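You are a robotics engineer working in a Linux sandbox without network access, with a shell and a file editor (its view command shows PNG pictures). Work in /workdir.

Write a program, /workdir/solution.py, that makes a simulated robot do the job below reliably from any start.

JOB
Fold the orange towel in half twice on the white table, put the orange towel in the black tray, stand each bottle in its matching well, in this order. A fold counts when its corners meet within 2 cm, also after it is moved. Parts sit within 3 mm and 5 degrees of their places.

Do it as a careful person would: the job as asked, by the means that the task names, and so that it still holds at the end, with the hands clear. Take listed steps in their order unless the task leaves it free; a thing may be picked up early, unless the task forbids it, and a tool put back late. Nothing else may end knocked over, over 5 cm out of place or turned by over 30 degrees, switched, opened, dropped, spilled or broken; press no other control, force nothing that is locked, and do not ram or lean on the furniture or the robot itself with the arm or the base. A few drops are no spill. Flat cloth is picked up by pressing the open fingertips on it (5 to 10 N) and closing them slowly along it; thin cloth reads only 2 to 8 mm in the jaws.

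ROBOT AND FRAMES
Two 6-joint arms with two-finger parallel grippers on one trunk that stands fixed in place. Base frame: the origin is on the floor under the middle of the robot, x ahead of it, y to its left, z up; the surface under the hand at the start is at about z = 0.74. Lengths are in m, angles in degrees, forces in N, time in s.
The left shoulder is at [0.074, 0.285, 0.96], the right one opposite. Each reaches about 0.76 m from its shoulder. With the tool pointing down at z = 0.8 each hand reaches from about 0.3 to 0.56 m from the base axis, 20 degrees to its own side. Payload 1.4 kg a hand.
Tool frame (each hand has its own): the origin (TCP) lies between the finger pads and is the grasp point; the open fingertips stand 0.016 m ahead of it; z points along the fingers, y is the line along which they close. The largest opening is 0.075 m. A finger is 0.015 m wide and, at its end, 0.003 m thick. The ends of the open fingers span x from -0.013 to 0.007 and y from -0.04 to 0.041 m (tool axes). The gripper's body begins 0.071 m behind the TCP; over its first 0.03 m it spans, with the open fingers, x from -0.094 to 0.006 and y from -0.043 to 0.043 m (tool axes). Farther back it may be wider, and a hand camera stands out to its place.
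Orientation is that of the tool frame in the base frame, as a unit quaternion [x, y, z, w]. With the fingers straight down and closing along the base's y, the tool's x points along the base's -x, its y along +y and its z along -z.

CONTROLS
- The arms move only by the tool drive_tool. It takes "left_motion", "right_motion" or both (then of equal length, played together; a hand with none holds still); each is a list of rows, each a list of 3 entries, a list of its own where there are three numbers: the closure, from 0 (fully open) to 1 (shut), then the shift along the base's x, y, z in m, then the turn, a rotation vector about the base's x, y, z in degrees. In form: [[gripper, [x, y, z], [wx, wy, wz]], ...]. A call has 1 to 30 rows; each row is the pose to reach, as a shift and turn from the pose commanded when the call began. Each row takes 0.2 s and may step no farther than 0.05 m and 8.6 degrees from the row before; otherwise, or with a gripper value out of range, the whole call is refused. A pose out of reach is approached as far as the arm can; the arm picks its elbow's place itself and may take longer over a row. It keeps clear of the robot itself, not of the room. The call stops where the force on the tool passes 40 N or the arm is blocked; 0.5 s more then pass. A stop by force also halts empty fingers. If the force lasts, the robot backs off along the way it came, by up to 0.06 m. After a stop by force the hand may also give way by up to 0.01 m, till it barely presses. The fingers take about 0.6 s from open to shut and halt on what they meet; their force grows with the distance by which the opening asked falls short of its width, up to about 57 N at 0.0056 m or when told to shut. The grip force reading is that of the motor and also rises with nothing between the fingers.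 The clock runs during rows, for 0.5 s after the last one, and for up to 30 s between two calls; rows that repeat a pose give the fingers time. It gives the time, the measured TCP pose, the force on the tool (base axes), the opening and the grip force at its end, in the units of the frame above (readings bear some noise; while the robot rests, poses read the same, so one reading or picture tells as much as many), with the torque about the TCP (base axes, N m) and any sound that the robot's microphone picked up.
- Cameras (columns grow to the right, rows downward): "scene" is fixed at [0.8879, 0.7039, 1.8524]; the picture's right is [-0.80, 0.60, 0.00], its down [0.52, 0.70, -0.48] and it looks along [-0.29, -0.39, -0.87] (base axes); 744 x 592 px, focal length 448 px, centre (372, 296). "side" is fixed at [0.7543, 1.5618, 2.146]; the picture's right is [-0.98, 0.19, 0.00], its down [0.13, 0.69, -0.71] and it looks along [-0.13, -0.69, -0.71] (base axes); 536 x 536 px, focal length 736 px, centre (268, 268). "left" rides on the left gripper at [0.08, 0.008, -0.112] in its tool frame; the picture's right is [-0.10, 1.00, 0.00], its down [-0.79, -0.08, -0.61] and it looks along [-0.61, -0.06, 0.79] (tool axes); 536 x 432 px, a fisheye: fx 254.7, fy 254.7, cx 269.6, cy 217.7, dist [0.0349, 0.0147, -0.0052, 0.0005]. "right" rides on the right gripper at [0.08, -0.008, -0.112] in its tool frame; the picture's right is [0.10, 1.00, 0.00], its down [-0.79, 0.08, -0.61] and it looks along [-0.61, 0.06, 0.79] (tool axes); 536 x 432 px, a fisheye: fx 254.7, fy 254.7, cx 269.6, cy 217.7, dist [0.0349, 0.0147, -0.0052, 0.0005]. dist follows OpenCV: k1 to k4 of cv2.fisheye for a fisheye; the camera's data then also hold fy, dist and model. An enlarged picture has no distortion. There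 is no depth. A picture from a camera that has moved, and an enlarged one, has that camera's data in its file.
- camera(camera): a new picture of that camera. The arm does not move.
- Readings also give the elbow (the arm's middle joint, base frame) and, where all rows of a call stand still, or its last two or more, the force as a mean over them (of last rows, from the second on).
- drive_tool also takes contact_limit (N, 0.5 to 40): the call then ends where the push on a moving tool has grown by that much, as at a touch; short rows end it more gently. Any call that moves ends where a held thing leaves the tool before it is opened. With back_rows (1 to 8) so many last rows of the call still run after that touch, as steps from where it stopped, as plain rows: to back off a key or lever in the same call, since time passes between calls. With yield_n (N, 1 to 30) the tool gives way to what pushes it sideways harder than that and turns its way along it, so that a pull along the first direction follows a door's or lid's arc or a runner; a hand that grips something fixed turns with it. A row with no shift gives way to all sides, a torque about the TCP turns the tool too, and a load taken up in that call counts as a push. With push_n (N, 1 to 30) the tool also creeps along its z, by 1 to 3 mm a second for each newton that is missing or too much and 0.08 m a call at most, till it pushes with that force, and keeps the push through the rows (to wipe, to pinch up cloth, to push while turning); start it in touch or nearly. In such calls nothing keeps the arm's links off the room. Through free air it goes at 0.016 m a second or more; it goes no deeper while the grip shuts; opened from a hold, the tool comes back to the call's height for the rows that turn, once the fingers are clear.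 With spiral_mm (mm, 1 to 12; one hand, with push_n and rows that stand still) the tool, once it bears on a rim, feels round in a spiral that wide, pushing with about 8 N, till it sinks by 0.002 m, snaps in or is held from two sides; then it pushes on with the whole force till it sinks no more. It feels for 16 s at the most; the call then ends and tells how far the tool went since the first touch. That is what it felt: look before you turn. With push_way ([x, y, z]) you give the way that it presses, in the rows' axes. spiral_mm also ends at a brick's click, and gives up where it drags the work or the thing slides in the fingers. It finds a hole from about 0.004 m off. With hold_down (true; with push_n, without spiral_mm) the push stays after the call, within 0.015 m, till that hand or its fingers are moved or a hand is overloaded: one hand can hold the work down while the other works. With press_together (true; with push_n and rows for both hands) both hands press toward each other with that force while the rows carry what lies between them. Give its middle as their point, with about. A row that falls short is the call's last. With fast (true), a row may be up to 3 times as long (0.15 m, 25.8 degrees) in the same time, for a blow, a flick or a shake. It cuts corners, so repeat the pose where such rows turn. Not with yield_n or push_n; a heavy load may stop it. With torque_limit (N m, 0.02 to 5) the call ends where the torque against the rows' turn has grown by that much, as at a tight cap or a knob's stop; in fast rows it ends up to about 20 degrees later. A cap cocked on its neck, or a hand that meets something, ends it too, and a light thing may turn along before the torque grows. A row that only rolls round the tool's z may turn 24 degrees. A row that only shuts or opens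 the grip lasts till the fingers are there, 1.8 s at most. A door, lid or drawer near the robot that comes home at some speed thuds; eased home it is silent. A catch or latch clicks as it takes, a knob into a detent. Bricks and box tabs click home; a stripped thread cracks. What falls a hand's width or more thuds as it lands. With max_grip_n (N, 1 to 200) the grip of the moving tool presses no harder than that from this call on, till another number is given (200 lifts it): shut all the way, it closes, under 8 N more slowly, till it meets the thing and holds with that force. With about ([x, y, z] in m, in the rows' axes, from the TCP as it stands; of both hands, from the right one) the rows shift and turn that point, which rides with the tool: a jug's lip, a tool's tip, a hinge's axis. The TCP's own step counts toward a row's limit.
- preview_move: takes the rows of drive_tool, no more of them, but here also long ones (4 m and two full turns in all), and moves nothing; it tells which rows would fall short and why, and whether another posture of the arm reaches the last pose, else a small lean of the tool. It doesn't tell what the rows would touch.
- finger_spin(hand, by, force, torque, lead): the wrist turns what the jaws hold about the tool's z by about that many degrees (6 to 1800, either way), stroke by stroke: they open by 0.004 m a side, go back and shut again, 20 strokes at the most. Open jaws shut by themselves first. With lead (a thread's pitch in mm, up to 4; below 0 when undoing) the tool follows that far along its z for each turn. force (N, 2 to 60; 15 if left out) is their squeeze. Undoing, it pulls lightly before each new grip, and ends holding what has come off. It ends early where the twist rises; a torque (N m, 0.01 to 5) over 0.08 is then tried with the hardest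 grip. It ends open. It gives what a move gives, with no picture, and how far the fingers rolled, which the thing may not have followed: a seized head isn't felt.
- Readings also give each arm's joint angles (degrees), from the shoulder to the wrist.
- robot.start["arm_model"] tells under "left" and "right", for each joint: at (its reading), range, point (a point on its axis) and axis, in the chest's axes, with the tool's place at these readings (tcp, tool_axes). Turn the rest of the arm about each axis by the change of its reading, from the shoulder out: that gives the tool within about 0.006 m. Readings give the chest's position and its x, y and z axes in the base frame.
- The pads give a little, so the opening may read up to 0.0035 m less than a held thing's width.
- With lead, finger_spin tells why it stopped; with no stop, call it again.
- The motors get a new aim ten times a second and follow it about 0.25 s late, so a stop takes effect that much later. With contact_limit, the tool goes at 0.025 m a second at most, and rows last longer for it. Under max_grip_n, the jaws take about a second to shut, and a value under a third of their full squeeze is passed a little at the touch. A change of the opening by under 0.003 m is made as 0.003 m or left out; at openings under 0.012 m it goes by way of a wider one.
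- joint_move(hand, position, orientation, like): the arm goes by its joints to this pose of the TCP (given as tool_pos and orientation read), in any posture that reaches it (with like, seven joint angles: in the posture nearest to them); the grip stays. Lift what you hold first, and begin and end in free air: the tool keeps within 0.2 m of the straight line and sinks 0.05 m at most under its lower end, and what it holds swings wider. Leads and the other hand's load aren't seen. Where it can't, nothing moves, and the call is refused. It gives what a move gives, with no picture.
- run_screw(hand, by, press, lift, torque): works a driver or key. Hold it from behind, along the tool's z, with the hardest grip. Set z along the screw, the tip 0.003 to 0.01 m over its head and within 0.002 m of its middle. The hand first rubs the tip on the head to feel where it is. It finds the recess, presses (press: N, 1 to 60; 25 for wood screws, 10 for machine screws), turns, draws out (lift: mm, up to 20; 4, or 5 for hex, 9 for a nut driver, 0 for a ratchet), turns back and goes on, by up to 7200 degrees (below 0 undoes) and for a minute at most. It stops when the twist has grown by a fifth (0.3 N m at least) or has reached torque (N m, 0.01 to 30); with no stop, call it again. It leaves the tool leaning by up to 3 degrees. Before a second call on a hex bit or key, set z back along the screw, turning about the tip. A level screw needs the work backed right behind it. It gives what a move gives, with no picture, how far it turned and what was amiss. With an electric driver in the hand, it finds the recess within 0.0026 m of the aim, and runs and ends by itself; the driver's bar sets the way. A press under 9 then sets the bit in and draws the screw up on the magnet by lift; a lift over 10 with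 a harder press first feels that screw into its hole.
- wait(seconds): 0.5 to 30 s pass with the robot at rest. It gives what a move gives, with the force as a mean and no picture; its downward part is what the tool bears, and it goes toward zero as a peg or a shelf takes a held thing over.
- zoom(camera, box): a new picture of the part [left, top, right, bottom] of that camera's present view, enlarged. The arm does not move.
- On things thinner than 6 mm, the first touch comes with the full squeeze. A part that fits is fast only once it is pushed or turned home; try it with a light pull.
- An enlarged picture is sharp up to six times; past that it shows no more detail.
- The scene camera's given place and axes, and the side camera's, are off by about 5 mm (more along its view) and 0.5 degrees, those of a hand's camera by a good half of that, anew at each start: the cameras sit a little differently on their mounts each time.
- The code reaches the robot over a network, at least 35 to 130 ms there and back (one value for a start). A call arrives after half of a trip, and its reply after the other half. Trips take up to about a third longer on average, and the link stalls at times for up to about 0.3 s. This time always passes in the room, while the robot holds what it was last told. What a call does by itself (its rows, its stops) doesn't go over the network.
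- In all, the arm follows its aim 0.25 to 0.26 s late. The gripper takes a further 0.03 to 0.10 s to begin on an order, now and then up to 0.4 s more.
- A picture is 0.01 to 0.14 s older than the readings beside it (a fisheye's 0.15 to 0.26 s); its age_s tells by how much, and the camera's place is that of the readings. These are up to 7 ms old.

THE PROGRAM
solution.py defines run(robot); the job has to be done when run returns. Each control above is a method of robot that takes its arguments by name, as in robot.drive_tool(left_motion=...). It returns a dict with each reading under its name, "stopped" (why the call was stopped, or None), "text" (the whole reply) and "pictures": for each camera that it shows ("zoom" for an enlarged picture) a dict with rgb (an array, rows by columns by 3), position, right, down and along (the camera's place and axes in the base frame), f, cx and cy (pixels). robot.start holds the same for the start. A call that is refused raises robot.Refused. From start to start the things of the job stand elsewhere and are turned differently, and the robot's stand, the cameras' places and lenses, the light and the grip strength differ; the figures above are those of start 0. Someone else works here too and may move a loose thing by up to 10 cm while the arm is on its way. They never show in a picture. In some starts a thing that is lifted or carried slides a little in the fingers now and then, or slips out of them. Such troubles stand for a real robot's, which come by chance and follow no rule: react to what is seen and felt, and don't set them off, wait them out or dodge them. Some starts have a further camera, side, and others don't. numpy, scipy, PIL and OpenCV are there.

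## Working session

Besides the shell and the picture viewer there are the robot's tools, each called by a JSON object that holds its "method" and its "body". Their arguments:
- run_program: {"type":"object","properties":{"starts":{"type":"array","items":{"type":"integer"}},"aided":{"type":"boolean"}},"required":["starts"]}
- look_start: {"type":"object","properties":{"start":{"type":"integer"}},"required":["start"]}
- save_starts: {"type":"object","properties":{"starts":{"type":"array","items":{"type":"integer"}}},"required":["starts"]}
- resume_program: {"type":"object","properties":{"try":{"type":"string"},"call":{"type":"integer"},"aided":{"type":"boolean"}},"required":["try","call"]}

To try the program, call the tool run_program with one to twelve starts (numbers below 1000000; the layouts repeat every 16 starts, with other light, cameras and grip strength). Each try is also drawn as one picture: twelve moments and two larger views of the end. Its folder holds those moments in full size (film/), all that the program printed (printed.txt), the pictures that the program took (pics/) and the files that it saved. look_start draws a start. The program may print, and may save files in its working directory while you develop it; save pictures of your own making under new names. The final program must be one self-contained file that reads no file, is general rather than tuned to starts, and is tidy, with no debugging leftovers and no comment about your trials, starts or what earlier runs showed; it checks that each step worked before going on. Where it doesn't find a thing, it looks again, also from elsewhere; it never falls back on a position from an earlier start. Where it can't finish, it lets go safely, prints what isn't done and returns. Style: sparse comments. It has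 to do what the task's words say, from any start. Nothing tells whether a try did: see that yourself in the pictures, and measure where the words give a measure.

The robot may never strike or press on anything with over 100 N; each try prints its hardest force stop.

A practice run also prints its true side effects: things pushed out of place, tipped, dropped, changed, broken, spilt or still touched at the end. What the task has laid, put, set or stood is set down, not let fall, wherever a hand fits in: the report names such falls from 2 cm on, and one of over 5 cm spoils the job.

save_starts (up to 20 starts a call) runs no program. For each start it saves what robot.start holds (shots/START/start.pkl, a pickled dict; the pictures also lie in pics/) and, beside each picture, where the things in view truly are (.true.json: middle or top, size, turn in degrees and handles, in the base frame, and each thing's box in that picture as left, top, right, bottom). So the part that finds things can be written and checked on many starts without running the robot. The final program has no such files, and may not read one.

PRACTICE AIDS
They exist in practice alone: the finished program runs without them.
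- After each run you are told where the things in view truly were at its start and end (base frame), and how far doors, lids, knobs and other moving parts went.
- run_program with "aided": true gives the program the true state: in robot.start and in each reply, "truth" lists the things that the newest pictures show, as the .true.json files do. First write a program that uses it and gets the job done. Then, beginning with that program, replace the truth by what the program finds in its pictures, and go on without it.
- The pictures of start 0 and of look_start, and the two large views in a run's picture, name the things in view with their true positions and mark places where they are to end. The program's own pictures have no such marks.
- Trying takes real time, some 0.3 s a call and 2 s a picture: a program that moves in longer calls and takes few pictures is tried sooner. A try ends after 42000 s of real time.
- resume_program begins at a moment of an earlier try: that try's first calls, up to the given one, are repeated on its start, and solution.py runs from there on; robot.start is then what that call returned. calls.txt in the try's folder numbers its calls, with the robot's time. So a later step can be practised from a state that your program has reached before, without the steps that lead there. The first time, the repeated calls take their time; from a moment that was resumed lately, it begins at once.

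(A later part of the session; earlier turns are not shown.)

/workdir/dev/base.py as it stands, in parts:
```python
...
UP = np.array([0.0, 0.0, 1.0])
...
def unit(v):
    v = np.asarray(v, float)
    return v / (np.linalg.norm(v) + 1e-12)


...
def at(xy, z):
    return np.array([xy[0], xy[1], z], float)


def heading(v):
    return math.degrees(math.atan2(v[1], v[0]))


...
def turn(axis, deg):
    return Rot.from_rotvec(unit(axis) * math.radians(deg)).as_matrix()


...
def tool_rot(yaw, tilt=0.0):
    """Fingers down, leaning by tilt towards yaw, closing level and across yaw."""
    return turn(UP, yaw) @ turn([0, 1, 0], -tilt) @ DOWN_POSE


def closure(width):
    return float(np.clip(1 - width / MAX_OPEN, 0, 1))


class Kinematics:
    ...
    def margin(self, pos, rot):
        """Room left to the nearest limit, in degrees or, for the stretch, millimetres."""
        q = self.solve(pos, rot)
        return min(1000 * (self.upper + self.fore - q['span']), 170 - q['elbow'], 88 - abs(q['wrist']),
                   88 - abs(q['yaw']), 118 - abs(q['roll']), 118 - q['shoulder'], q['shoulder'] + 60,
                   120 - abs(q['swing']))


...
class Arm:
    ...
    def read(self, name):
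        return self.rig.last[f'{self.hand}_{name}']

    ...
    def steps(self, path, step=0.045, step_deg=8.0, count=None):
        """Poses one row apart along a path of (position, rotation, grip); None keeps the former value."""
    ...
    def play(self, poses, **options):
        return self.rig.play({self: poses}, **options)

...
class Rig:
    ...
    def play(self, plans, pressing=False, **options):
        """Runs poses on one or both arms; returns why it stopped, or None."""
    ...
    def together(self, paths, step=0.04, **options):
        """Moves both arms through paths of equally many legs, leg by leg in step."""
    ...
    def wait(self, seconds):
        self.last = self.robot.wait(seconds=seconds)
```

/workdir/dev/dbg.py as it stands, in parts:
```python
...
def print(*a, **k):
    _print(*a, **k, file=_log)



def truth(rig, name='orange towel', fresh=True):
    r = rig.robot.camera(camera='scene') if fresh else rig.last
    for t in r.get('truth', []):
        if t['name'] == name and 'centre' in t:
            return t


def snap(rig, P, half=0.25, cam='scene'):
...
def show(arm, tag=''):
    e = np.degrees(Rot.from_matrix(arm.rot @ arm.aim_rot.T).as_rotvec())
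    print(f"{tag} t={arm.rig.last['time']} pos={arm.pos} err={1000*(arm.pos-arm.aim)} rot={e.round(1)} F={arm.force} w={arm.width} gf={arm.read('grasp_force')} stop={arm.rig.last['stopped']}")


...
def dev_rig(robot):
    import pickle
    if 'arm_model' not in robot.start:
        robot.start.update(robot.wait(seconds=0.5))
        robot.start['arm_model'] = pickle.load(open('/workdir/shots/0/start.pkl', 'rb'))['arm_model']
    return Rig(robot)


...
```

View /tmp/m.png

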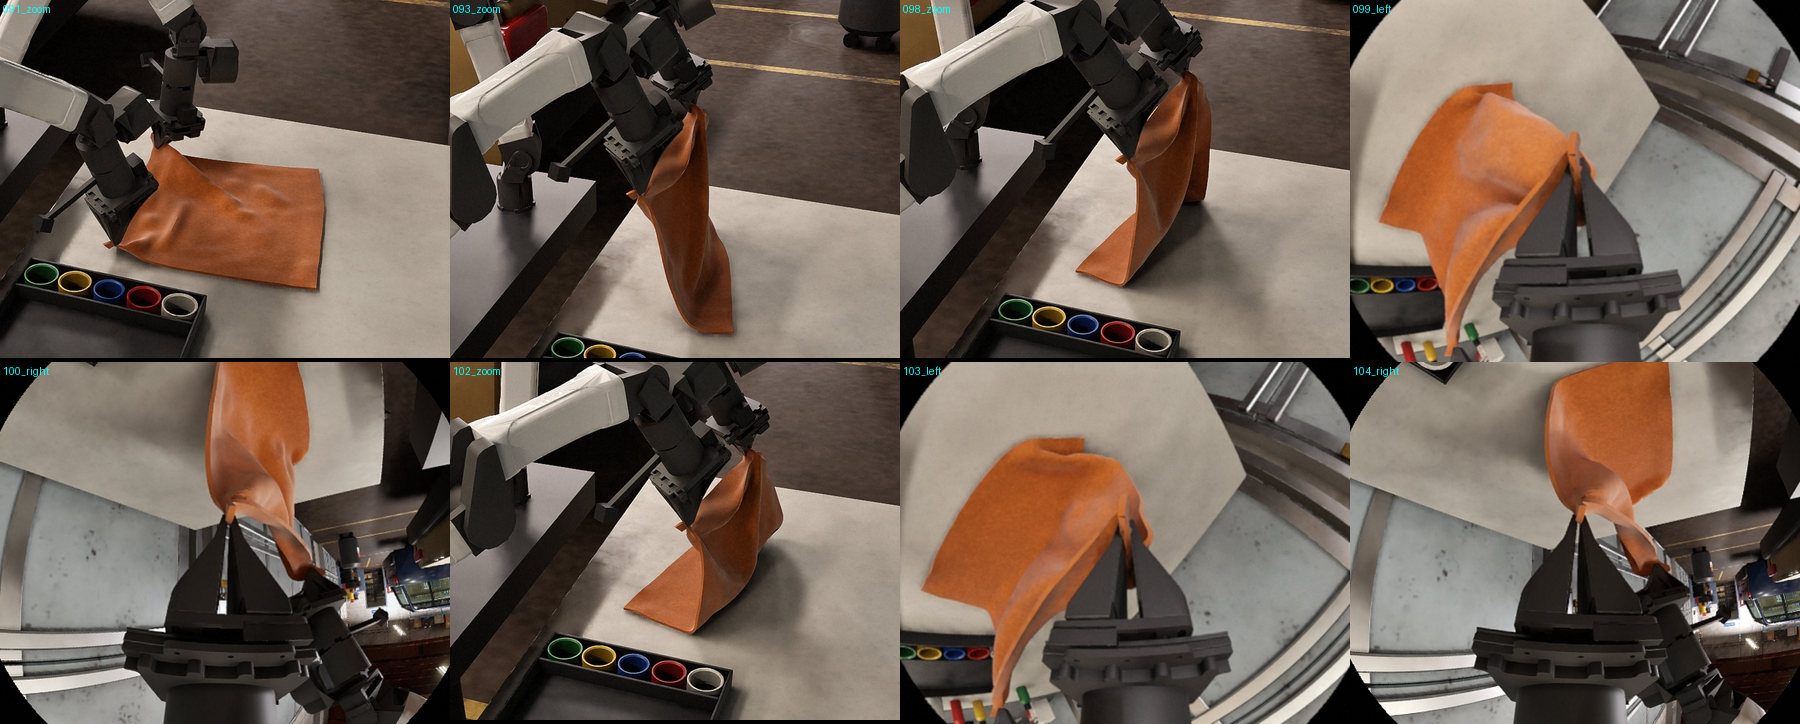

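```bash
cd /workdir; ls; ls dev; cat dev/base.py
```

```text
dev
pics
runs
shots
solution.py
start0
base.py
batch.sh
crop.py
dbg.py
e1.py
e2.py
e3.py
e4.py
last.sh
mont.py
t_cam.py
t_kin.py
t_top.py
import math
import numpy as np
import cv2
from scipy.spatial.transform import Rotation as Rot
from scipy.optimize import least_squares

UP = np.array([0.0, 0.0, 1.0])
DOWN_POSE = np.diag([-1.0, 1.0, -1.0])
TIP = 0.016
MAX_OPEN = 0.075


def unit(v):
    v = np.asarray(v, float)
    return v / (np.linalg.norm(v) + 1e-12)


def dist(a, b):
    return float(np.linalg.norm(np.asarray(a, float) - np.asarray(b, float)))


def at(xy, z):
    return np.array([xy[0], xy[1], z], float)


def heading(v):
    return math.degrees(math.atan2(v[1], v[0]))


def way(deg):
    return np.array([math.cos(math.radians(deg)), math.sin(math.radians(deg))])


def wrap(deg, period=360.0):
    return (deg + period / 2) % period - period / 2


def turn(axis, deg):
    return Rot.from_rotvec(unit(axis) * math.radians(deg)).as_matrix()


def angle(r0, r1):
    return math.degrees(math.acos(np.clip((np.trace(r0.T @ r1) - 1) / 2, -1, 1)))


def tool_rot(yaw, tilt=0.0):
    """Fingers down, leaning by tilt towards yaw, closing level and across yaw."""
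    return turn(UP, yaw) @ turn([0, 1, 0], -tilt) @ DOWN_POSE


def closure(width):
    return float(np.clip(1 - width / MAX_OPEN, 0, 1))


class Kinematics:
    """Closed-form joint angles of one arm, with lengths taken from the arm model."""

    def __init__(self, model, chest):
        p, ax, q = np.array(model['point']), np.array(model['axis']), model['at']
        self.base = p[0][:2] + chest[:2]
        self.height = p[1][2] + chest[2]
        self.offset = dist(p[1][:2], p[0][:2])
        self.upper, self.fore = dist(p[3], p[1]), dist(p[4], p[3])
        self.kink = q[3] - math.degrees(math.acos(unit(p[3] - p[1]) @ unit(p[4] - p[3])))
        centre = p[6] + ax[6] * ((p[5] - p[6]) @ ax[6])
        self.wrist = dist(centre, p[4])
        self.centre = np.array(model['tool_axes']) @ (centre - np.array(model['tcp']))

    def solve(self, pos, rot):
        w = np.asarray(pos) + rot @ self.centre
        out = at(unit(w[:2] - self.base), 0)
        side = np.cross(UP, out)
        z = rot[:, 2]
        pitch = math.atan2(z @ out, z[2]) % (2 * math.pi)
        r = dist(w[:2], self.base) - self.offset - self.wrist * math.sin(pitch)
        h = w[2] - self.height - self.wrist * math.cos(pitch)
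        span = math.hypot(r, h)
        cos = (span ** 2 - self.upper ** 2 - self.fore ** 2) / (2 * self.upper * self.fore)
        bend = math.acos(np.clip(cos, -1, 1))
        shoulder = math.atan2(r, h) - math.atan2(self.fore * math.sin(bend), self.upper + self.fore * math.cos(bend))
        elbow = math.degrees(bend) + self.kink
        x0 = out * math.cos(pitch) - UP * math.sin(pitch)
        roll = math.degrees(math.atan2(np.cross(x0, rot[:, 0]) @ z, x0 @ rot[:, 0]))
        return dict(span=span, swing=heading(out), shoulder=math.degrees(shoulder), elbow=elbow,
                    wrist=math.degrees(pitch - shoulder) - elbow,
                    yaw=math.degrees(math.asin(np.clip(z @ side, -1, 1))), roll=roll)

    def margin(self, pos, rot):
        """Room left to the nearest limit, in degrees or, for the stretch, millimetres."""
        q = self.solve(pos, rot)
        return min(1000 * (self.upper + self.fore - q['span']), 170 - q['elbow'], 88 - abs(q['wrist']),
                   88 - abs(q['yaw']), 118 - abs(q['roll']), 118 - q['shoulder'], q['shoulder'] + 60,
                   120 - abs(q['swing']))


class View:
    """A picture with its camera."""

    def __init__(self, pic):
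        self.rgb = np.ascontiguousarray(pic['rgb'], np.uint8)
        self.pos = np.array(pic['position'], float)
        self.rot = Rot.from_matrix(np.array([pic['right'], pic['down'], pic['along']], float).T).as_matrix()
        self.f, self.c = float(pic['f']), np.array([pic['cx'], pic['cy']], float) - 0.5
        self.k = np.array(pic['dist'], float) if pic.get('model') == 'fisheye' else None

    def _bent(self, t):
        k = self.k
        return t * (1 + t * t * (k[0] + t * t * (k[1] + t * t * (k[2] + t * t * k[3]))))

    def project(self, points):
        p = (np.asarray(points, float) - self.pos) @ self.rot
        if self.k is None:
            return self.c + self.f * p[..., :2] / np.maximum(p[..., 2:], 1e-4)
        r = np.linalg.norm(p[..., :2], axis=-1, keepdims=True) + 1e-12
        return self.c + self.f * p[..., :2] / r * self._bent(np.arctan2(r, p[..., 2:]))

    def rays(self, pixels):
        u = (np.asarray(pixels, float) - self.c) / self.f
        r = np.linalg.norm(u, axis=-1, keepdims=True) + 1e-12
        t = np.arctan(r) if self.k is None else r
        if self.k is not None:
            for _ in range(8):
                t = t * r / self._bent(t)
        return np.concatenate([u / r * np.sin(t), np.cos(t)], -1) @ self.rot.T

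    def on_plane(self, pixels, z):
        d = self.rays(pixels)
        return self.pos + d * (z - self.pos[2]) / d[..., 2:]


class Arm:
    """One arm: keeps the commanded pose and turns paths into rows."""

    def __init__(self, rig, hand):
        self.rig, self.hand = rig, hand
        self.kin = Kinematics(rig.robot.start['arm_model'][hand], np.array(rig.last['chest position']))
        self.aim, self.aim_rot = self.pos, self.rot
        self.grip = closure(self.width) if self.width > 0.02 else 1.0

    def read(self, name):
        return self.rig.last[f'{self.hand}_{name}']

    @property
    def pos(self):
        return np.array(self.read('tool_pos'), float)

    @property
    def rot(self):
        return Rot.from_quat(self.read('orientation')).as_matrix()

    @property
    def width(self):
        return float(self.read('width'))

    @property
    def force(self):
        return np.array(self.read('contact_force'), float)

    def blend(self, p0, r0, p1, r1, t):
        """A pose between two; wide turns follow the wrist's joints so that they keep within its range."""
        p = p0 + (p1 - p0) * t
        spin = Rot.from_matrix(r1 @ r0.T).as_rotvec()
        if np.linalg.norm(spin) < 1.0:
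            return p, Rot.from_rotvec(spin * t).as_matrix() @ r0
        frame = lambda q: turn(UP, heading(q[:2] - self.kin.base))
        a, b = (Rot.from_matrix(frame(q).T @ r @ DOWN_POSE).as_euler('YXZ') for q, r in ((p0, r0), (p1, r1)))
        return p, frame(p) @ Rot.from_euler('YXZ', a + (b - a) * t).as_matrix() @ DOWN_POSE

    def steps(self, path, step=0.045, step_deg=8.0, count=None):
        """Poses one row apart along a path of (position, rotation, grip); None keeps the former value."""
        poses = []
        p0, r0, g0 = self.aim, self.aim_rot, self.grip
        for p, r, g in path:
            p = p0 if p is None else np.asarray(p, float)
            r, g = r0 if r is None else r, g0 if g is None else g
            n = count or max(1, math.ceil(dist(p, p0) / step - 1e-6))
            while True:
                leg = [self.blend(p0, r0, p, r, i / n) for i in range(n + 1)]
                if max(angle(u[1], v[1]) for u, v in zip(leg, leg[1:])) <= step_deg:
                    break
                n += 1
            poses += [(*leg[i], g0 + (g - g0) * i / n) for i in range(1, n + 1)]
            p0, r0, g0 = p, r, g
        return poses

    def rows(self, poses):
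        return [[float(np.clip(g, 0, 1)), (p - self.aim).tolist(),
                 np.degrees(Rot.from_matrix(r @ self.aim_rot.T).as_rotvec()).tolist()] for p, r, g in poses]

    def play(self, poses, **options):
        return self.rig.play({self: poses}, **options)

    def follow(self, path, step=0.045, step_deg=8.0, **options):
        return self.play(self.steps(path, step, step_deg), **options)

    def go(self, pos=None, rot=None, grip=None, step=0.045, **options):
        return self.follow([(pos, rot, grip)], step, **options)


class Rig:
    def __init__(self, robot):
        self.robot, self.last = robot, robot.start
        self.left, self.right = Arm(self, 'left'), Arm(self, 'right')

    def play(self, plans, pressing=False, **options):
        """Runs poses on one or both arms; returns why it stopped, or None."""
        n = max(len(p) for p in plans.values())
        plans = {arm: p + [p[-1]] * (n - len(p)) for arm, p in plans.items()}
        for i in range(0, n, 30):
            motions = {f'{arm.hand}_motion': arm.rows(p[i:i + 30]) for arm, p in plans.items()}
            self.last = self.robot.drive_tool(**motions, **options)
            stopped = self.last['stopped']
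            for arm, p in plans.items():
                arm.aim, arm.aim_rot, arm.grip = p[i:i + 30][-1]
                astray = dist(arm.pos, arm.aim) > 0.014 or angle(arm.rot, arm.aim_rot) > 5
                self.note(arm, astray and not pressing)
                if stopped or (astray and not pressing):
                    arm.aim, arm.aim_rot = arm.pos, arm.rot
                    stopped = stopped or 'fell short'
            if stopped:
                return stopped
        return None

    def note(self, arm, astray):
        pass

    def together(self, paths, step=0.04, **options):
        """Moves both arms through paths of equally many legs, leg by leg in step."""
        plans = {arm: [] for arm in paths}
        start = {arm: (arm.aim, arm.aim_rot, arm.grip) for arm in paths}
        for legs in zip(*paths.values()):
            n = max(len(arm.steps([leg], step)) for arm, leg in zip(paths, legs))
            for arm, leg in zip(paths, legs):
                plans[arm] += arm.steps([leg], count=n)
                arm.aim, arm.aim_rot, arm.grip = plans[arm][-1]
        for arm in paths:
            arm.aim, arm.aim_rot, arm.grip = start[arm]
        return self.play(plans, **options)

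    def wait(self, seconds):
        self.last = self.robot.wait(seconds=seconds)
```

```bash
cd /workdir; cat dev/dbg.py; cat dev/e3.py; cat dev/e4.py; ls runs | tail -30
```

```text
np.set_printoptions(precision=4, suppress=True, linewidth=200)
_log = open('log.txt', 'a', buffering=1)
_print = print


def print(*a, **k):
    _print(*a, **k, file=_log)



def truth(rig, name='orange towel', fresh=True):
    r = rig.robot.camera(camera='scene') if fresh else rig.last
    for t in r.get('truth', []):
        if t['name'] == name and 'centre' in t:
            return t


def snap(rig, P, half=0.25, cam='scene'):
    if not hasattr(rig, '_cams'):
        rig._cams = {}
    if cam not in rig._cams:
        rig._cams[cam] = View(rig.robot.camera(camera=cam)['pictures'][cam])
    v = rig._cams[cam]
    c = v.project(P)
    h = half * v.f / ((np.asarray(P) - v.pos) @ v.rot[:, 2])
    H, W = v.rgb.shape[:2]
    r = rig.robot.zoom(camera=cam, box=[int(max(0, c[0] - h * W / H)), int(max(0, c[1] - h)), int(min(W, c[0] + h * W / H)), int(min(H, c[1] + h))])
    for t in r.get('truth', []):
        if t['name'] == 'orange towel':
            print('  towel', t['own_corners'], t['lies_open'], t['top_z'])
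    return r


def show(arm, tag=''):
    e = np.degrees(Rot.from_matrix(arm.rot @ arm.aim_rot.T).as_rotvec())
    print(f"{tag} t={arm.rig.last['time']} pos={arm.pos} err={1000*(arm.pos-arm.aim)} rot={e.round(1)} F={arm.force} w={arm.width} gf={arm.read('grasp_force')} stop={arm.rig.last['stopped']}")


def extra(rig):
    known = ('time', 'left_', 'right_', 'chest', 'left joints', 'right joints')
    print('   |', ' | '.join(l for l in rig.last['text'].split('\n') if not l.startswith(known)))


def start_no():
    import os
    return int(os.getcwd().split('start')[-1].split('_')[0])


def reachable_rot(arm, pos, yaw, tilts=range(0, 91, 5), need=12):
    for t in tilts:
        if arm.kin.margin(pos, tool_rot(yaw, t)) > need:
            return tool_rot(yaw, t)
    print('UNREACHABLE', pos, yaw)
    return tool_rot(yaw, t)


def pinch(arm, p, R, width=0.07, depth=0.74, n=4):
    arm.follow([(at(p, 0.84), R, closure(width))])
    arm.play(arm.steps([(at(p, 0.785), None, None)], step=0.02) + [(at(p, z), R, arm.grip) for z in np.linspace(0.775, depth, 5)], pressing=True)
    show(arm, 'press')
    arm.play([(arm.aim, arm.aim_rot, arm.grip + (1 - arm.grip) * t) for t in np.arange(1, n + 1) / n], pressing=True)
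    show(arm, 'pinch')
    arm.go(at(p, 0.785), step=0.02)
    show(arm, 'lifted')
    return arm.width > 0.0008


def _note(self, arm, astray):
    known = ('time', 'left_', 'right_', 'chest', 'left joints', 'right joints')
    ex = ' | '.join(l for l in self.last['text'].split('\n') if not l.startswith(known))
    if ex or astray:
        print('   !', arm.hand, self.last['time'], 'astray' if astray else '', 1000 * (arm.pos - arm.aim), round(angle(arm.rot, arm.aim_rot), 1), ex)


Rig.note = _note


def dev_rig(robot):
    import pickle
    if 'arm_model' not in robot.start:
        robot.start.update(robot.wait(seconds=0.5))
        robot.start['arm_model'] = pickle.load(open('/workdir/shots/0/start.pkl', 'rb'))['arm_model']
    return Rig(robot)


def origin(robot):
    tb = [t for t in robot.start['truth'] if t['name'] == 'white table'][0]['top']
    return np.array([tb[0] - 0.355, tb[1] - 0.035])


def best_rot(arm, pts, yaw, z=0.76):
    best = None
    for y in (yaw, yaw + 180):
        for t in range(0, 46, 3):
            m = min(arm.kin.margin(at(p, z), tool_rot(y, t)) for p in pts)
            s = min(m, 15) - 0.2 * t - 0.01 * abs(wrap(y))
            if best is None or s > best[0]:
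                best = (s, y, t, m)
    return best[1], best[2]


def overview(rig, c):
    L = rig.left
    L.go([c[0] - 0.05, c[1], 1.04], tool_rot(0, 10), 0)
    rig.wait(0.5)
    r = rig.robot.camera(camera='left')
    for t in r.get('truth', []):
        if t['name'] == 'orange towel':
            print('  towel', t['own_corners'], t['lies_open'], t['top_z'])
            return t

def run(robot):
    rig = Rig(robot); L = rig.left
    rig.right.go([0.2, -0.45, 1.0], tool_rot(-30, 0))
    o = origin(robot)
    S = 0.36
    mid = np.array([max(o[0] + 0.03, 0.26) + S / 2, o[1] + 0.08 + S / 2])
    goal = mid + S / 2 * np.array([[-1, 1], [-1, -1], [1, -1], [1, 1]])
    for i in [3, 1, 0, 2, 3, 1, 0]:
        T = overview(rig, mid); C = np.array(T['own_corners'])[:, :2]; c = np.array(T['centre'])[:2]
        d = unit(c - C[i])
        p = C[i] + d * 0.03
        q = goal[i] + unit(mid - goal[i]) * 0.01
        yaw, tilt = best_rot(L, [p], heading(d))
        R = tool_rot(yaw, tilt)
        yaw2 = yaw + wrap(heading(mid - q) - heading(d))
        R2 = reachable_rot(L, at(q, 0.77), yaw2, range(0, 46, 3), 5)
        L.go(at(p, 0.9), R)
        if pinch(L, p, R, 0.07):
            L.follow([(at(q, 0.81), R2, None), (at(q, 0.77), None, None)], step=0.03)
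        L.go(grip=0.3)
        L.go(L.aim + UP * 0.1)
    overview(rig, mid)

def run(robot):
    rig = dev_rig(robot); L, R = rig.left, rig.right
    T = truth(rig); C = np.array(T['own_corners'])[:, :2]; c = np.array(T['centre'])[:2]
    P = {}
    for arm, i in ((R, 1), (L, 0)):
        d = unit(c - C[i]); p = C[i] + d * 0.035
        yaw, tilt = heading(d), (25 if arm is R else 0)
        arm.go(at(p, 0.95), tool_rot(yaw, tilt))
        pinch(arm, p, tool_rot(yaw, tilt))
        P[arm] = (p, yaw)
    snap(rig, at(c, 0.8), 0.3)
    half = dist(P[L][0], P[R][0]) / 2 - 0.01
    ym, xe = 0.33, 0.25
    def pose(arm, x, z, tilt, dy=0):
        y = ym + (half + dy) * (1 if arm is L else -1)
        pos = np.array([x, y, z])
        rot = turn(np.cross(UP, at(pos[:2] - arm.kin.base, 0)), -tilt) @ tool_rot(P[arm][1], 0)
        m = arm.kin.margin(pos, rot)
        if m < 5: print('margin', arm.hand, pos, m, arm.kin.solve(pos, rot))
        return pos, rot, None
    def both(*legs, step=0.03):
        rig.together({arm: [pose(arm, *l) for l in legs] for arm in (L, R)}, step)
        show(L); show(R)
    both((0.34, 0.9, 25), (0.33, 1.05, 35), (0.30, 1.14, 45))
    snap(rig, [0.35, ym, 0.93], 0.3)
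    both((xe, 1.14, 45))
    rig.wait(1)
    both((xe + 0.04, 1.09, 45), (xe + 0.21, 0.94, 35))
    snap(rig, [0.35, ym, 0.85], 0.3)
    robot.camera(camera='left'); robot.camera(camera='right')
    both((xe + 0.17, 0.90, 30), (xe + 0.09, 0.82, 20), (xe + 0.04, 0.79, 15))
    snap(rig, [0.35, ym, 0.8], 0.3)
    robot.camera(camera='left'); robot.camera(camera='right')
002_start3
003_start2
004_start2
005_start18
005_start2
005_start34
005_start50
005_start66
005_start82
007_start114
007_start18
007_start2
007_start34
007_start50
007_start66
007_start82
007_start98
008_start0
008_start1
008_start12
008_start5
008_start7
009_start7
```

View /workdir/start0/pics/000_scene.png

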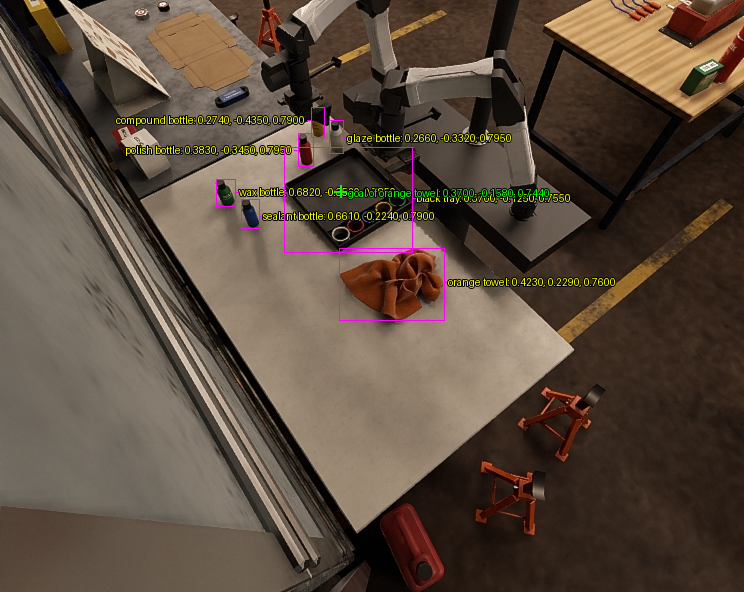

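```bash
cd /workdir; ls runs/009_start7 runs/009_start7/pics; cat runs/009_start7/log.txt; cat dev/last.sh dev/batch.sh dev/mont.py; cat start0/pics/000_scene.true.json 2>/dev/null | head -100; ls shots/0 shots/0/pics
```

```text
runs/009_start7:
calls.txt
film
film.png
log.txt
pics
printed.txt
solution.py

runs/009_start7/pics:
076_scene.json
076_scene.png
090_scene.json
090_scene.png
091_zoom.json
091_zoom.png
093_zoom.json
093_zoom.png
098_zoom.json
098_zoom.png
099_left.json
099_left.png
100_right.json
100_right.png
102_zoom.json
102_zoom.png
103_left.json
103_left.png
104_right.json
104_right.png
   ! right 119.5  [-2.249  -9.8262 -0.1   ] 0.3 right hand out of reach, approached as far as the arm can: row 24 (row 24: the arm can't take that pose from this posture; short by 0.01 m and 0.0 degrees) | stops so far: 1, the hardest at 48 N
   ! right 121.3  [-3.449  -8.9262  3.7   ] 0.2 stops so far: 1, the hardest at 48 N
   ! right 123.6  [ 2.751   2.3738 26.7   ] 2.9 stops so far: 1, the hardest at 48 N
press t=123.6 pos=[0.3387 0.1808 0.7667] err=[ 2.751   2.3738 26.7   ] rot=[ 2.6 -1.3  0.1] F=[-1.5 -1.8  6.1] w=0.069 gf=0.1 stop=None
   ! right 126.6  [ 2.951   9.5738 27.    ] 4.5 stops so far: 1, the hardest at 48 N
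pinch t=126.6 pos=[0.3389 0.188  0.767 ] err=[ 2.951   9.5738 27.    ] rot=[ 4.2 -1.5  0.3] F=[0.5 0.1 5.9] w=0.0027 gf=49.7 stop=None
   ! right 127.8  [-7.149  -7.1262 -6.1   ] 1.0 stops so far: 1, the hardest at 48 N
lifted t=127.8 pos=[0.3288 0.1713 0.7789] err=[-7.149  -7.1262 -6.1   ] rot=[0.1 0.9 0.4] F=[-1.2 -3.2 -2.8] w=0.0027 gf=48.8 stop=None
   ! left 129.7  [-1.7142 -3.1299  3.8   ] 0.3 stops so far: 1, the hardest at 48 N
   ! left 131.7  [-2.4142 -1.6299  3.2   ] 0.3 stops so far: 1, the hardest at 48 N
   ! left 133.9  [-1.2142 -1.0299 16.7   ] 0.3 stops so far: 1, the hardest at 48 N
press t=133.9 pos=[0.3251 0.4858 0.7567] err=[-1.2142 -1.0299 16.7   ] rot=[-0.1  0.  -0.2] F=[-1.4 -1.2 11.2] w=0.069 gf=0.1 stop=None
   ! left 141.5  [-8.4142 -5.9299 17.    ] 2.2 stops so far: 1, the hardest at 48 N
pinch t=141.5 pos=[0.3179 0.4809 0.757 ] err=[-8.4142 -5.9299 17.    ] rot=[-0.6  2.1  0.2] F=[-1.7 -0.3 10.4] w=0.0063 gf=15.4 stop=None
   ! left 143.3  [-7.3142 -6.5299 -1.6   ] 1.5 stops so far: 1, the hardest at 48 N
lifted t=143.3 pos=[0.319  0.4803 0.7834] err=[-7.3142 -6.5299 -1.6   ] rot=[-0.7  1.4 -0. ] F=[ 0.3 -1.7 -1. ] w=0.0045 gf=50.6 stop=None
  towel [[0.3, 0.494, 0.776], [0.324, 0.152, 0.766], [0.657, 0.178, 0.745], [0.61, 0.534, 0.743]] 0.88 0.792
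margin right [0.33   0.1857 1.05  ] -17.512903529202983 {'span': 0.5337443921397516, 'swing': 59.87979088689452, 'shoulder': 54.280610277176265, 'elbow': 13.764500668280817, 'wrist': 76.9594245308516, 'yaw': 0.6032243257592828, 'roll': 11.04169845331263}
margin right [0.3    0.1857 1.14  ] -22.800971687744088 {'span': 0.5390324602982927, 'swing': 62.29673156309972, 'shoulder': 45.157822822751704, 'elbow': 13.764500668280817, 'wrist': 76.08633833757945, 'yaw': 0.9961788927894217, 'roll': 13.681019098394799}
   ! left 146.2 astray [  27.2      -6.1771 -120.3   ] 14.0 right hand out of reach, approached as far as the arm can: row 9 (row 9: the arm can't take that pose from this posture; short by 0.009 m and 0.0 degrees) | stops so far: 1, the hardest at 48 N
   ! right 146.2 astray [  30.2     -11.5229 -125.1   ] 12.5 right hand out of reach, approached as far as the arm can: row 9 (row 9: the arm can't take that pose from this posture; short by 0.009 m and 0.0 degrees) | stops so far: 1, the hardest at 48 N
 t=146.2 pos=[0.3272 0.4681 1.0197] err=[0. 0. 0.] rot=[0. 0. 0.] F=[-0.7  0.3 -1.7] w=0.0043 gf=51.1 stop=None
 t=146.2 pos=[0.3302 0.1742 1.0149] err=[0. 0. 0.] rot=[0. 0. 0.] F=[1.8 4.5 1.4] w=0.0027 gf=48.8 stop=None
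  towel [[0.31, 0.489, 1.006], [0.322, 0.154, 0.994], [0.493, 0.202, 0.746], [0.366, 0.533, 0.749]] 0.35 1.026
margin right [0.25   0.1857 1.14  ] -7.6302276685473736 {'span': 0.523861716279096, 'swing': 66.68070772945595, 'shoulder': 43.60744601697954, 'elbow': 13.764500668280817, 'wrist': 77.64473956037624, 'yaw': 1.3825196655322063, 'roll': 18.224889630477907}
   ! left 147.8 astray [ 17.4     -0.5771 -24.9   ] 2.8 right hand out of reach, approached as far as the arm can: row 4 (row 4: the arm can't take that pose from this posture; short by 0.021 m and 2.0 degrees) | stops so far: 1, the hardest at 48 N
   ! right 147.8 astray [ 27.4     -4.9229 -46.9   ] 5.0 right hand out of reach, approached as far as the arm can: row 4 (row 4: the arm can't take that pose from this posture; short by 0.021 m and 2.0 degrees) | stops so far: 1, the hardest at 48 N
 t=147.8 pos=[0.2674 0.4737 1.1151] err=[0. 0. 0.] rot=[0. 0. 0.] F=[1.3 0.6 0.3] w=0.0043 gf=50.5 stop=None
 t=147.8 pos=[0.2774 0.1808 1.0931] err=[0. 0. 0.] rot=[0. 0. 0.] F=[-0.1  0.4 -0.8] w=0.0027 gf=48.3 stop=None
margin right [0.46   0.1857 0.94  ] -30.066282226372977 {'span': 0.5462977708369215, 'swing': 50.41055342822362, 'shoulder': 68.28312158435195, 'elbow': 13.764500668280817, 'wrist': 62.95243434007162, 'yaw': 0.06738593457213693, 'roll': 1.4035364309632956}
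   ! left 151.4 astray [-66.       3.2229  61.5   ] 6.6 right hand out of reach, approached as far as the arm can: row 7 (row 7: the arm can't take that pose from this posture; short by 0.01 m and 1.0 degrees) | stops so far: 1, the hardest at 48 N
   ! right 151.4 astray [-74.3      1.0771  63.8   ] 6.4 right hand out of reach, approached as far as the arm can: row 7 (row 7: the arm can't take that pose from this posture; short by 0.01 m and 1.0 degrees) | stops so far: 1, the hardest at 48 N
 t=151.4 pos=[0.394  0.4775 1.0015] err=[0. 0. 0.] rot=[0. 0. 0.] F=[-1.7  0.3  1.1] w=0.0043 gf=51.1 stop=None
 t=151.4 pos=[0.3857 0.1868 1.0038] err=[0. 0. 0.] rot=[0. 0. 0.] F=[ 1.   1.9 -1. ] w=0.0027 gf=48.1 stop=None
  towel [[0.378, 0.5, 0.988], [0.375, 0.168, 0.979], [0.302, 0.205, 0.743], [0.441, 0.515, 0.743]] 0.27 1.008
margin right [0.42   0.1857 0.9   ] -14.309799386381105 {'span': 0.5305412879969297, 'swing': 53.10574025135277, 'shoulder': 71.29928730091697, 'elbow': 13.764500668280817, 'wrist': 64.9366743255606, 'yaw': 0.17488520908459018, 'roll': 4.124336213037702}
   ! left 153.2 astray [127.8      1.1229 139.8   ] 18.9 right hand out of reach, approached as far as the arm can: row 3 (row 3: the arm can't take that pose from this posture; short by 0.026 m and 3.0 degrees) | stops so far: 1, the hardest at 48 N
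   ! right 153.2 astray [110.5     -0.4229 164.2   ] 20.8 right hand out of reach, approached as far as the arm can: row 3 (row 3: the arm can't take that pose from this posture; short by 0.026 m and 3.0 degrees) | stops so far: 1, the hardest at 48 N
 t=153.2 pos=[0.4178 0.4754 0.9298] err=[0. 0. 0.] rot=[0. 0. 0.] F=[-5.  -1.6 -1.1] w=0.0043 gf=51.5 stop=None
 t=153.2 pos=[0.4005 0.1853 0.9542] err=[0. 0. 0.] rot=[0. 0. 0.] F=[-3.  -3.2 -0.5] w=0.0027 gf=47.9 stop=None
  towel [[0.402, 0.496, 0.916], [0.39, 0.166, 0.935], [0.298, 0.206, 0.743], [0.441, 0.515, 0.743]] 0.36 0.939
#!/bin/bash
# last.sh cols width [pattern] : montage of the newest run's pictures
R=${RUN:-$(ls -d /workdir/runs/*/ | tail -1)}
python3 /workdir/dev/mont.py /tmp/m.png $1 $2 $(ls $R/pics/*.png | grep -v /000_ | grep -E "${3:-zoom|left|right}" | ${SEL:-cat})
#!/bin/bash
# lists the newest batch's folders in start order
N=${1:-$(ls /workdir/runs | tail -1 | cut -c1-3)}
ls -d /workdir/runs/${N}_* | sort -t t -k3 -V
import sys
from PIL import Image, ImageDraw
# usage: mont.py out cols cellwidth files...
out,cols,cw=sys.argv[1],int(sys.argv[2]),int(sys.argv[3]); fs=sys.argv[4:]
ims=[Image.open(f).convert('RGB') for f in fs]
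ims=[im.resize((cw,int(im.size[1]*cw/im.size[0])),Image.LANCZOS) for im in ims]
ch=max(im.size[1] for im in ims); rows=(len(ims)+cols-1)//cols
M=Image.new('RGB',(cw*cols,ch*rows))
for k,(im,f) in enumerate(zip(ims,fs)):
    ImageDraw.Draw(im).text((3,3),f.split('/')[-1][:-4],fill=(0,255,255))
    M.paste(im,((k%cols)*cw,(k//cols)*ch))
M.save(out)
shots/0:
pics
start.pkl

shots/0/pics:
000_left.json
000_left.png
000_left.true.json
000_right.json
000_right.png
000_right.true.json
000_scene.json
000_scene.png
000_scene.true.json
000_side.json
000_side.png
000_side.true.json
```

```bash
cd /workdir; python3 - <<'E'
import re
s=open('dev/dbg.py').read()
s=s.replace("""    known = ('time', 'left_', 'right_', 'chest', 'left joints', 'right joints')
    ex = ""","""    known = ('time', 'left_', 'right_', 'chest', 'left joints', 'right joints', 'stops so far')
    ex = """)
s+='''

def lean(arm, pos, yaw, least=0, need=18, base=0):
    """Radially leaned rotation that reaches pos."""
    pos = np.asarray(pos, float)
    ax = np.cross(UP, at(pos[:2] - arm.kin.base, 0))
    best = None
    for t in range(least, 86, 2):
        rot = turn(ax, -t) @ tool_rot(yaw, base)
        m = arm.kin.margin(pos, rot)
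        if best is None or m > best[0]:
            best = (m, rot, t)
        if m > need:
            return rot
    print('   lean: margin only', arm.hand, pos, best[0], best[2])
    return best[1]


def level_rot(arm, p, yaw, need=15):
    """Closing axis level; least tilt about it."""
    best = None
    for t in range(0, 50, 2):
        m = min(arm.kin.margin(at(p, z), tool_rot(yaw, t)) for z in (0.74, 0.80))
        if best is None or m > best[0]:
            best = (m, t)
        if m > need:
            return tool_rot(yaw, t)
    print('   level: margin only', arm.hand, p, yaw, best)
    return tool_rot(yaw, best[1])


def pinch2(rig, spec, width=0.07, depth=0.74, n=5):
    """spec: arm -> (p, R)"""
    rig.together({a: [(at(p, 0.80), R, closure(width))] for a, (p, R) in spec.items()}, 0.03)
    rig.play({a: [(at(p, z), R, a.grip) for z in np.linspace(0.785, depth, 6)] for a, (p, R) in spec.items()}, pressing=True)
    for a in spec: show(a, 'press')
    rig.play({a: [(a.aim, a.aim_rot, a.grip + (1 - a.grip) * t) for t in np.arange(1, n + 1) / n] for a in spec}, pressing=True)
    for a in spec: show(a, 'pinch')
    rig.together({a: [(at(p, 0.785), R, None)] for a, (p, R) in spec.items()}, 0.02)
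    for a in spec: show(a, 'lifted')


def unpinch(rig, spec, width=0.07, depth=0.75, n=5):
    rig.play({a: a.steps([(at(p, depth), R, None)], 0.01) for a, (p, R) in spec.items()}, pressing=True)
    for a in spec: show(a, 'down')
    rig.play({a: [(a.aim, a.aim_rot, a.grip + (closure(width) - a.grip) * t) for t in np.arange(1, n + 1) / n] for a in spec}, pressing=True)
    for a in spec: show(a, 'opened')
    rig.together({a: [(at(p, 0.80), R, None), (at(p, 0.88), lean(a, at(p, 0.88), heading(-R[:, 0])), None)] for a, (p, R) in spec.items()}, 0.03)
'''
open('dev/dbg.py','w').write(s)
E
cat > dev/e5.py <<'E'

MODE = 'side'
def run(robot):
    rig = dev_rig(robot); L, R = rig.left, rig.right
    T = truth(rig); C = np.array(T['own_corners'])[:, :2]; c = np.array(T['centre'])[:2]
    spec, off, yaws = {}, {}, {}
    for arm, i, j, k in ((R, 1, 2, 0), (L, 0, 3, 1)):
        u, v = unit(C[j] - C[i]), unit(C[k] - C[i])
        if MODE == 'diag':
            p = C[i] + unit(u + v) * 0.035; yaw = heading(u + v)
        else:
            p = C[i] + u * 0.04 + v * 0.02; yaw = heading(v) if arm is R else heading(-v)
        spec[arm] = (p, level_rot(arm, p, yaw)); off[arm] = p - C[i]; yaws[arm] = yaw
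    rig.together({a: [(at(p, 0.9), lean(a, at(p, 0.9), yaws[a]), 0.05)] for a, (p, r) in spec.items()})
    pinch2(rig, spec)
    snap(rig, at(c, 0.8), 0.3)
    half = (0.357 - 0.04) / 2
    ym, xe = 0.31, 0.24
    def pose(arm, x, z):
        pos = np.array([x, ym + half * (1 if arm is L else -1), z])
        return pos, lean(arm, pos, yaws[arm]), None
    def both(*legs, step=0.03):
        rig.together({arm: [pose(arm, *l) for l in legs] for arm in (L, R)}, step)
        show(L); show(R)
    both((0.33, 0.9), (0.30, 1.0), (xe, 1.10))
    rig.wait(1)
    snap(rig, [0.3, ym, 0.93], 0.3)
    both((xe + 0.05, 1.04), (xe + 0.13, 0.98), (xe + 0.22, 0.91))
    snap(rig, [0.35, ym, 0.85], 0.3)
    both((xe + 0.17, 0.88), (xe + 0.10, 0.83))
    snap(rig, [0.35, ym, 0.8], 0.3)
    robot.camera(camera='left'); robot.camera(camera='right')
    T = truth(rig); C = np.array(T['own_corners'])[:, :2]
    spec = {a: (C[j] + off[a], level_rot(a, C[j] + off[a], yaws[a])) for a, j in ((R, 2), (L, 3))}
    rig.together({a: [(at(p, 0.785), r, None)] for a, (p, r) in spec.items()}, 0.02)
    snap(rig, [0.35, ym, 0.8], 0.25)
    unpinch(rig, spec)
    rig.together({L: [([0.25, 0.45, 1.0], tool_rot(0, 20), None)], R: [([0.25, -0.1, 1.0], tool_rot(30, 20), None)]})
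    snap(rig, [0.35, ym, 0.75], 0.25)
E
cat dev/base.py dev/dbg.py dev/e5.py > solution.py
```

```text
(no output)
```

{"method": "resume_program", "body": {"try": "008_start7", "call": 58, "aided": true}}

```text
start 7: the program ran to its end; ended at 149 s after 25 calls; force stops 0; side effects: none; picture: runs/010_start7/film.png
truly, at the start (base frame, m): orange towel middle [0.398, 0.407, 0.759], its own corners [[0.324, 0.462, 0.743], [0.294, 0.348, 0.743], [0.573, 0.357, 0.745], [0.408, 0.523, 0.743]], 31% lying open; white table top [0.55, 0.115, 0.74], turned -90.0 degrees; black tray top [0.37, -0.108, 0.744], turned -90.0 degrees; glaze bottle middle [0.327, -0.305, 0.795], turned 20.0 degrees; polish bottle middle [0.395, -0.37, 0.795], turned 10.0 degrees; sealant bottle middle [0.257, -0.414, 0.79], turned 83.0 degrees; compound bottle middle [0.481, -0.403, 0.79], turned 16.0 degrees; wax bottle middle [0.638, -0.307, 0.785], turned 86.0 degrees; black tray middle [0.37, -0.075, 0.755], turned -90.0 degrees
truly, at the end (base frame, m): orange towel middle [0.353, 0.296, 0.749], its own corners [[0.301, 0.469, 0.751], [0.304, 0.119, 0.75], [0.271, 0.124, 0.743], [0.282, 0.479, 0.745]], 46% lying open; white table top [0.55, 0.115, 0.74], turned -90.0 degrees; black tray top [0.37, -0.108, 0.744], turned -90.0 degrees; glaze bottle middle [0.327, -0.305, 0.795], turned 20.0 degrees; polish bottle middle [0.395, -0.37, 0.795], turned 10.0 degrees; sealant bottle middle [0.257, -0.414, 0.79], turned 83.0 degrees; compound bottle middle [0.481, -0.403, 0.79], turned 16.0 degrees; wax bottle middle [0.638, -0.307, 0.785], turned 86.0 degrees; black tray middle [0.37, -0.075, 0.755], turned -90.0 degrees
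```

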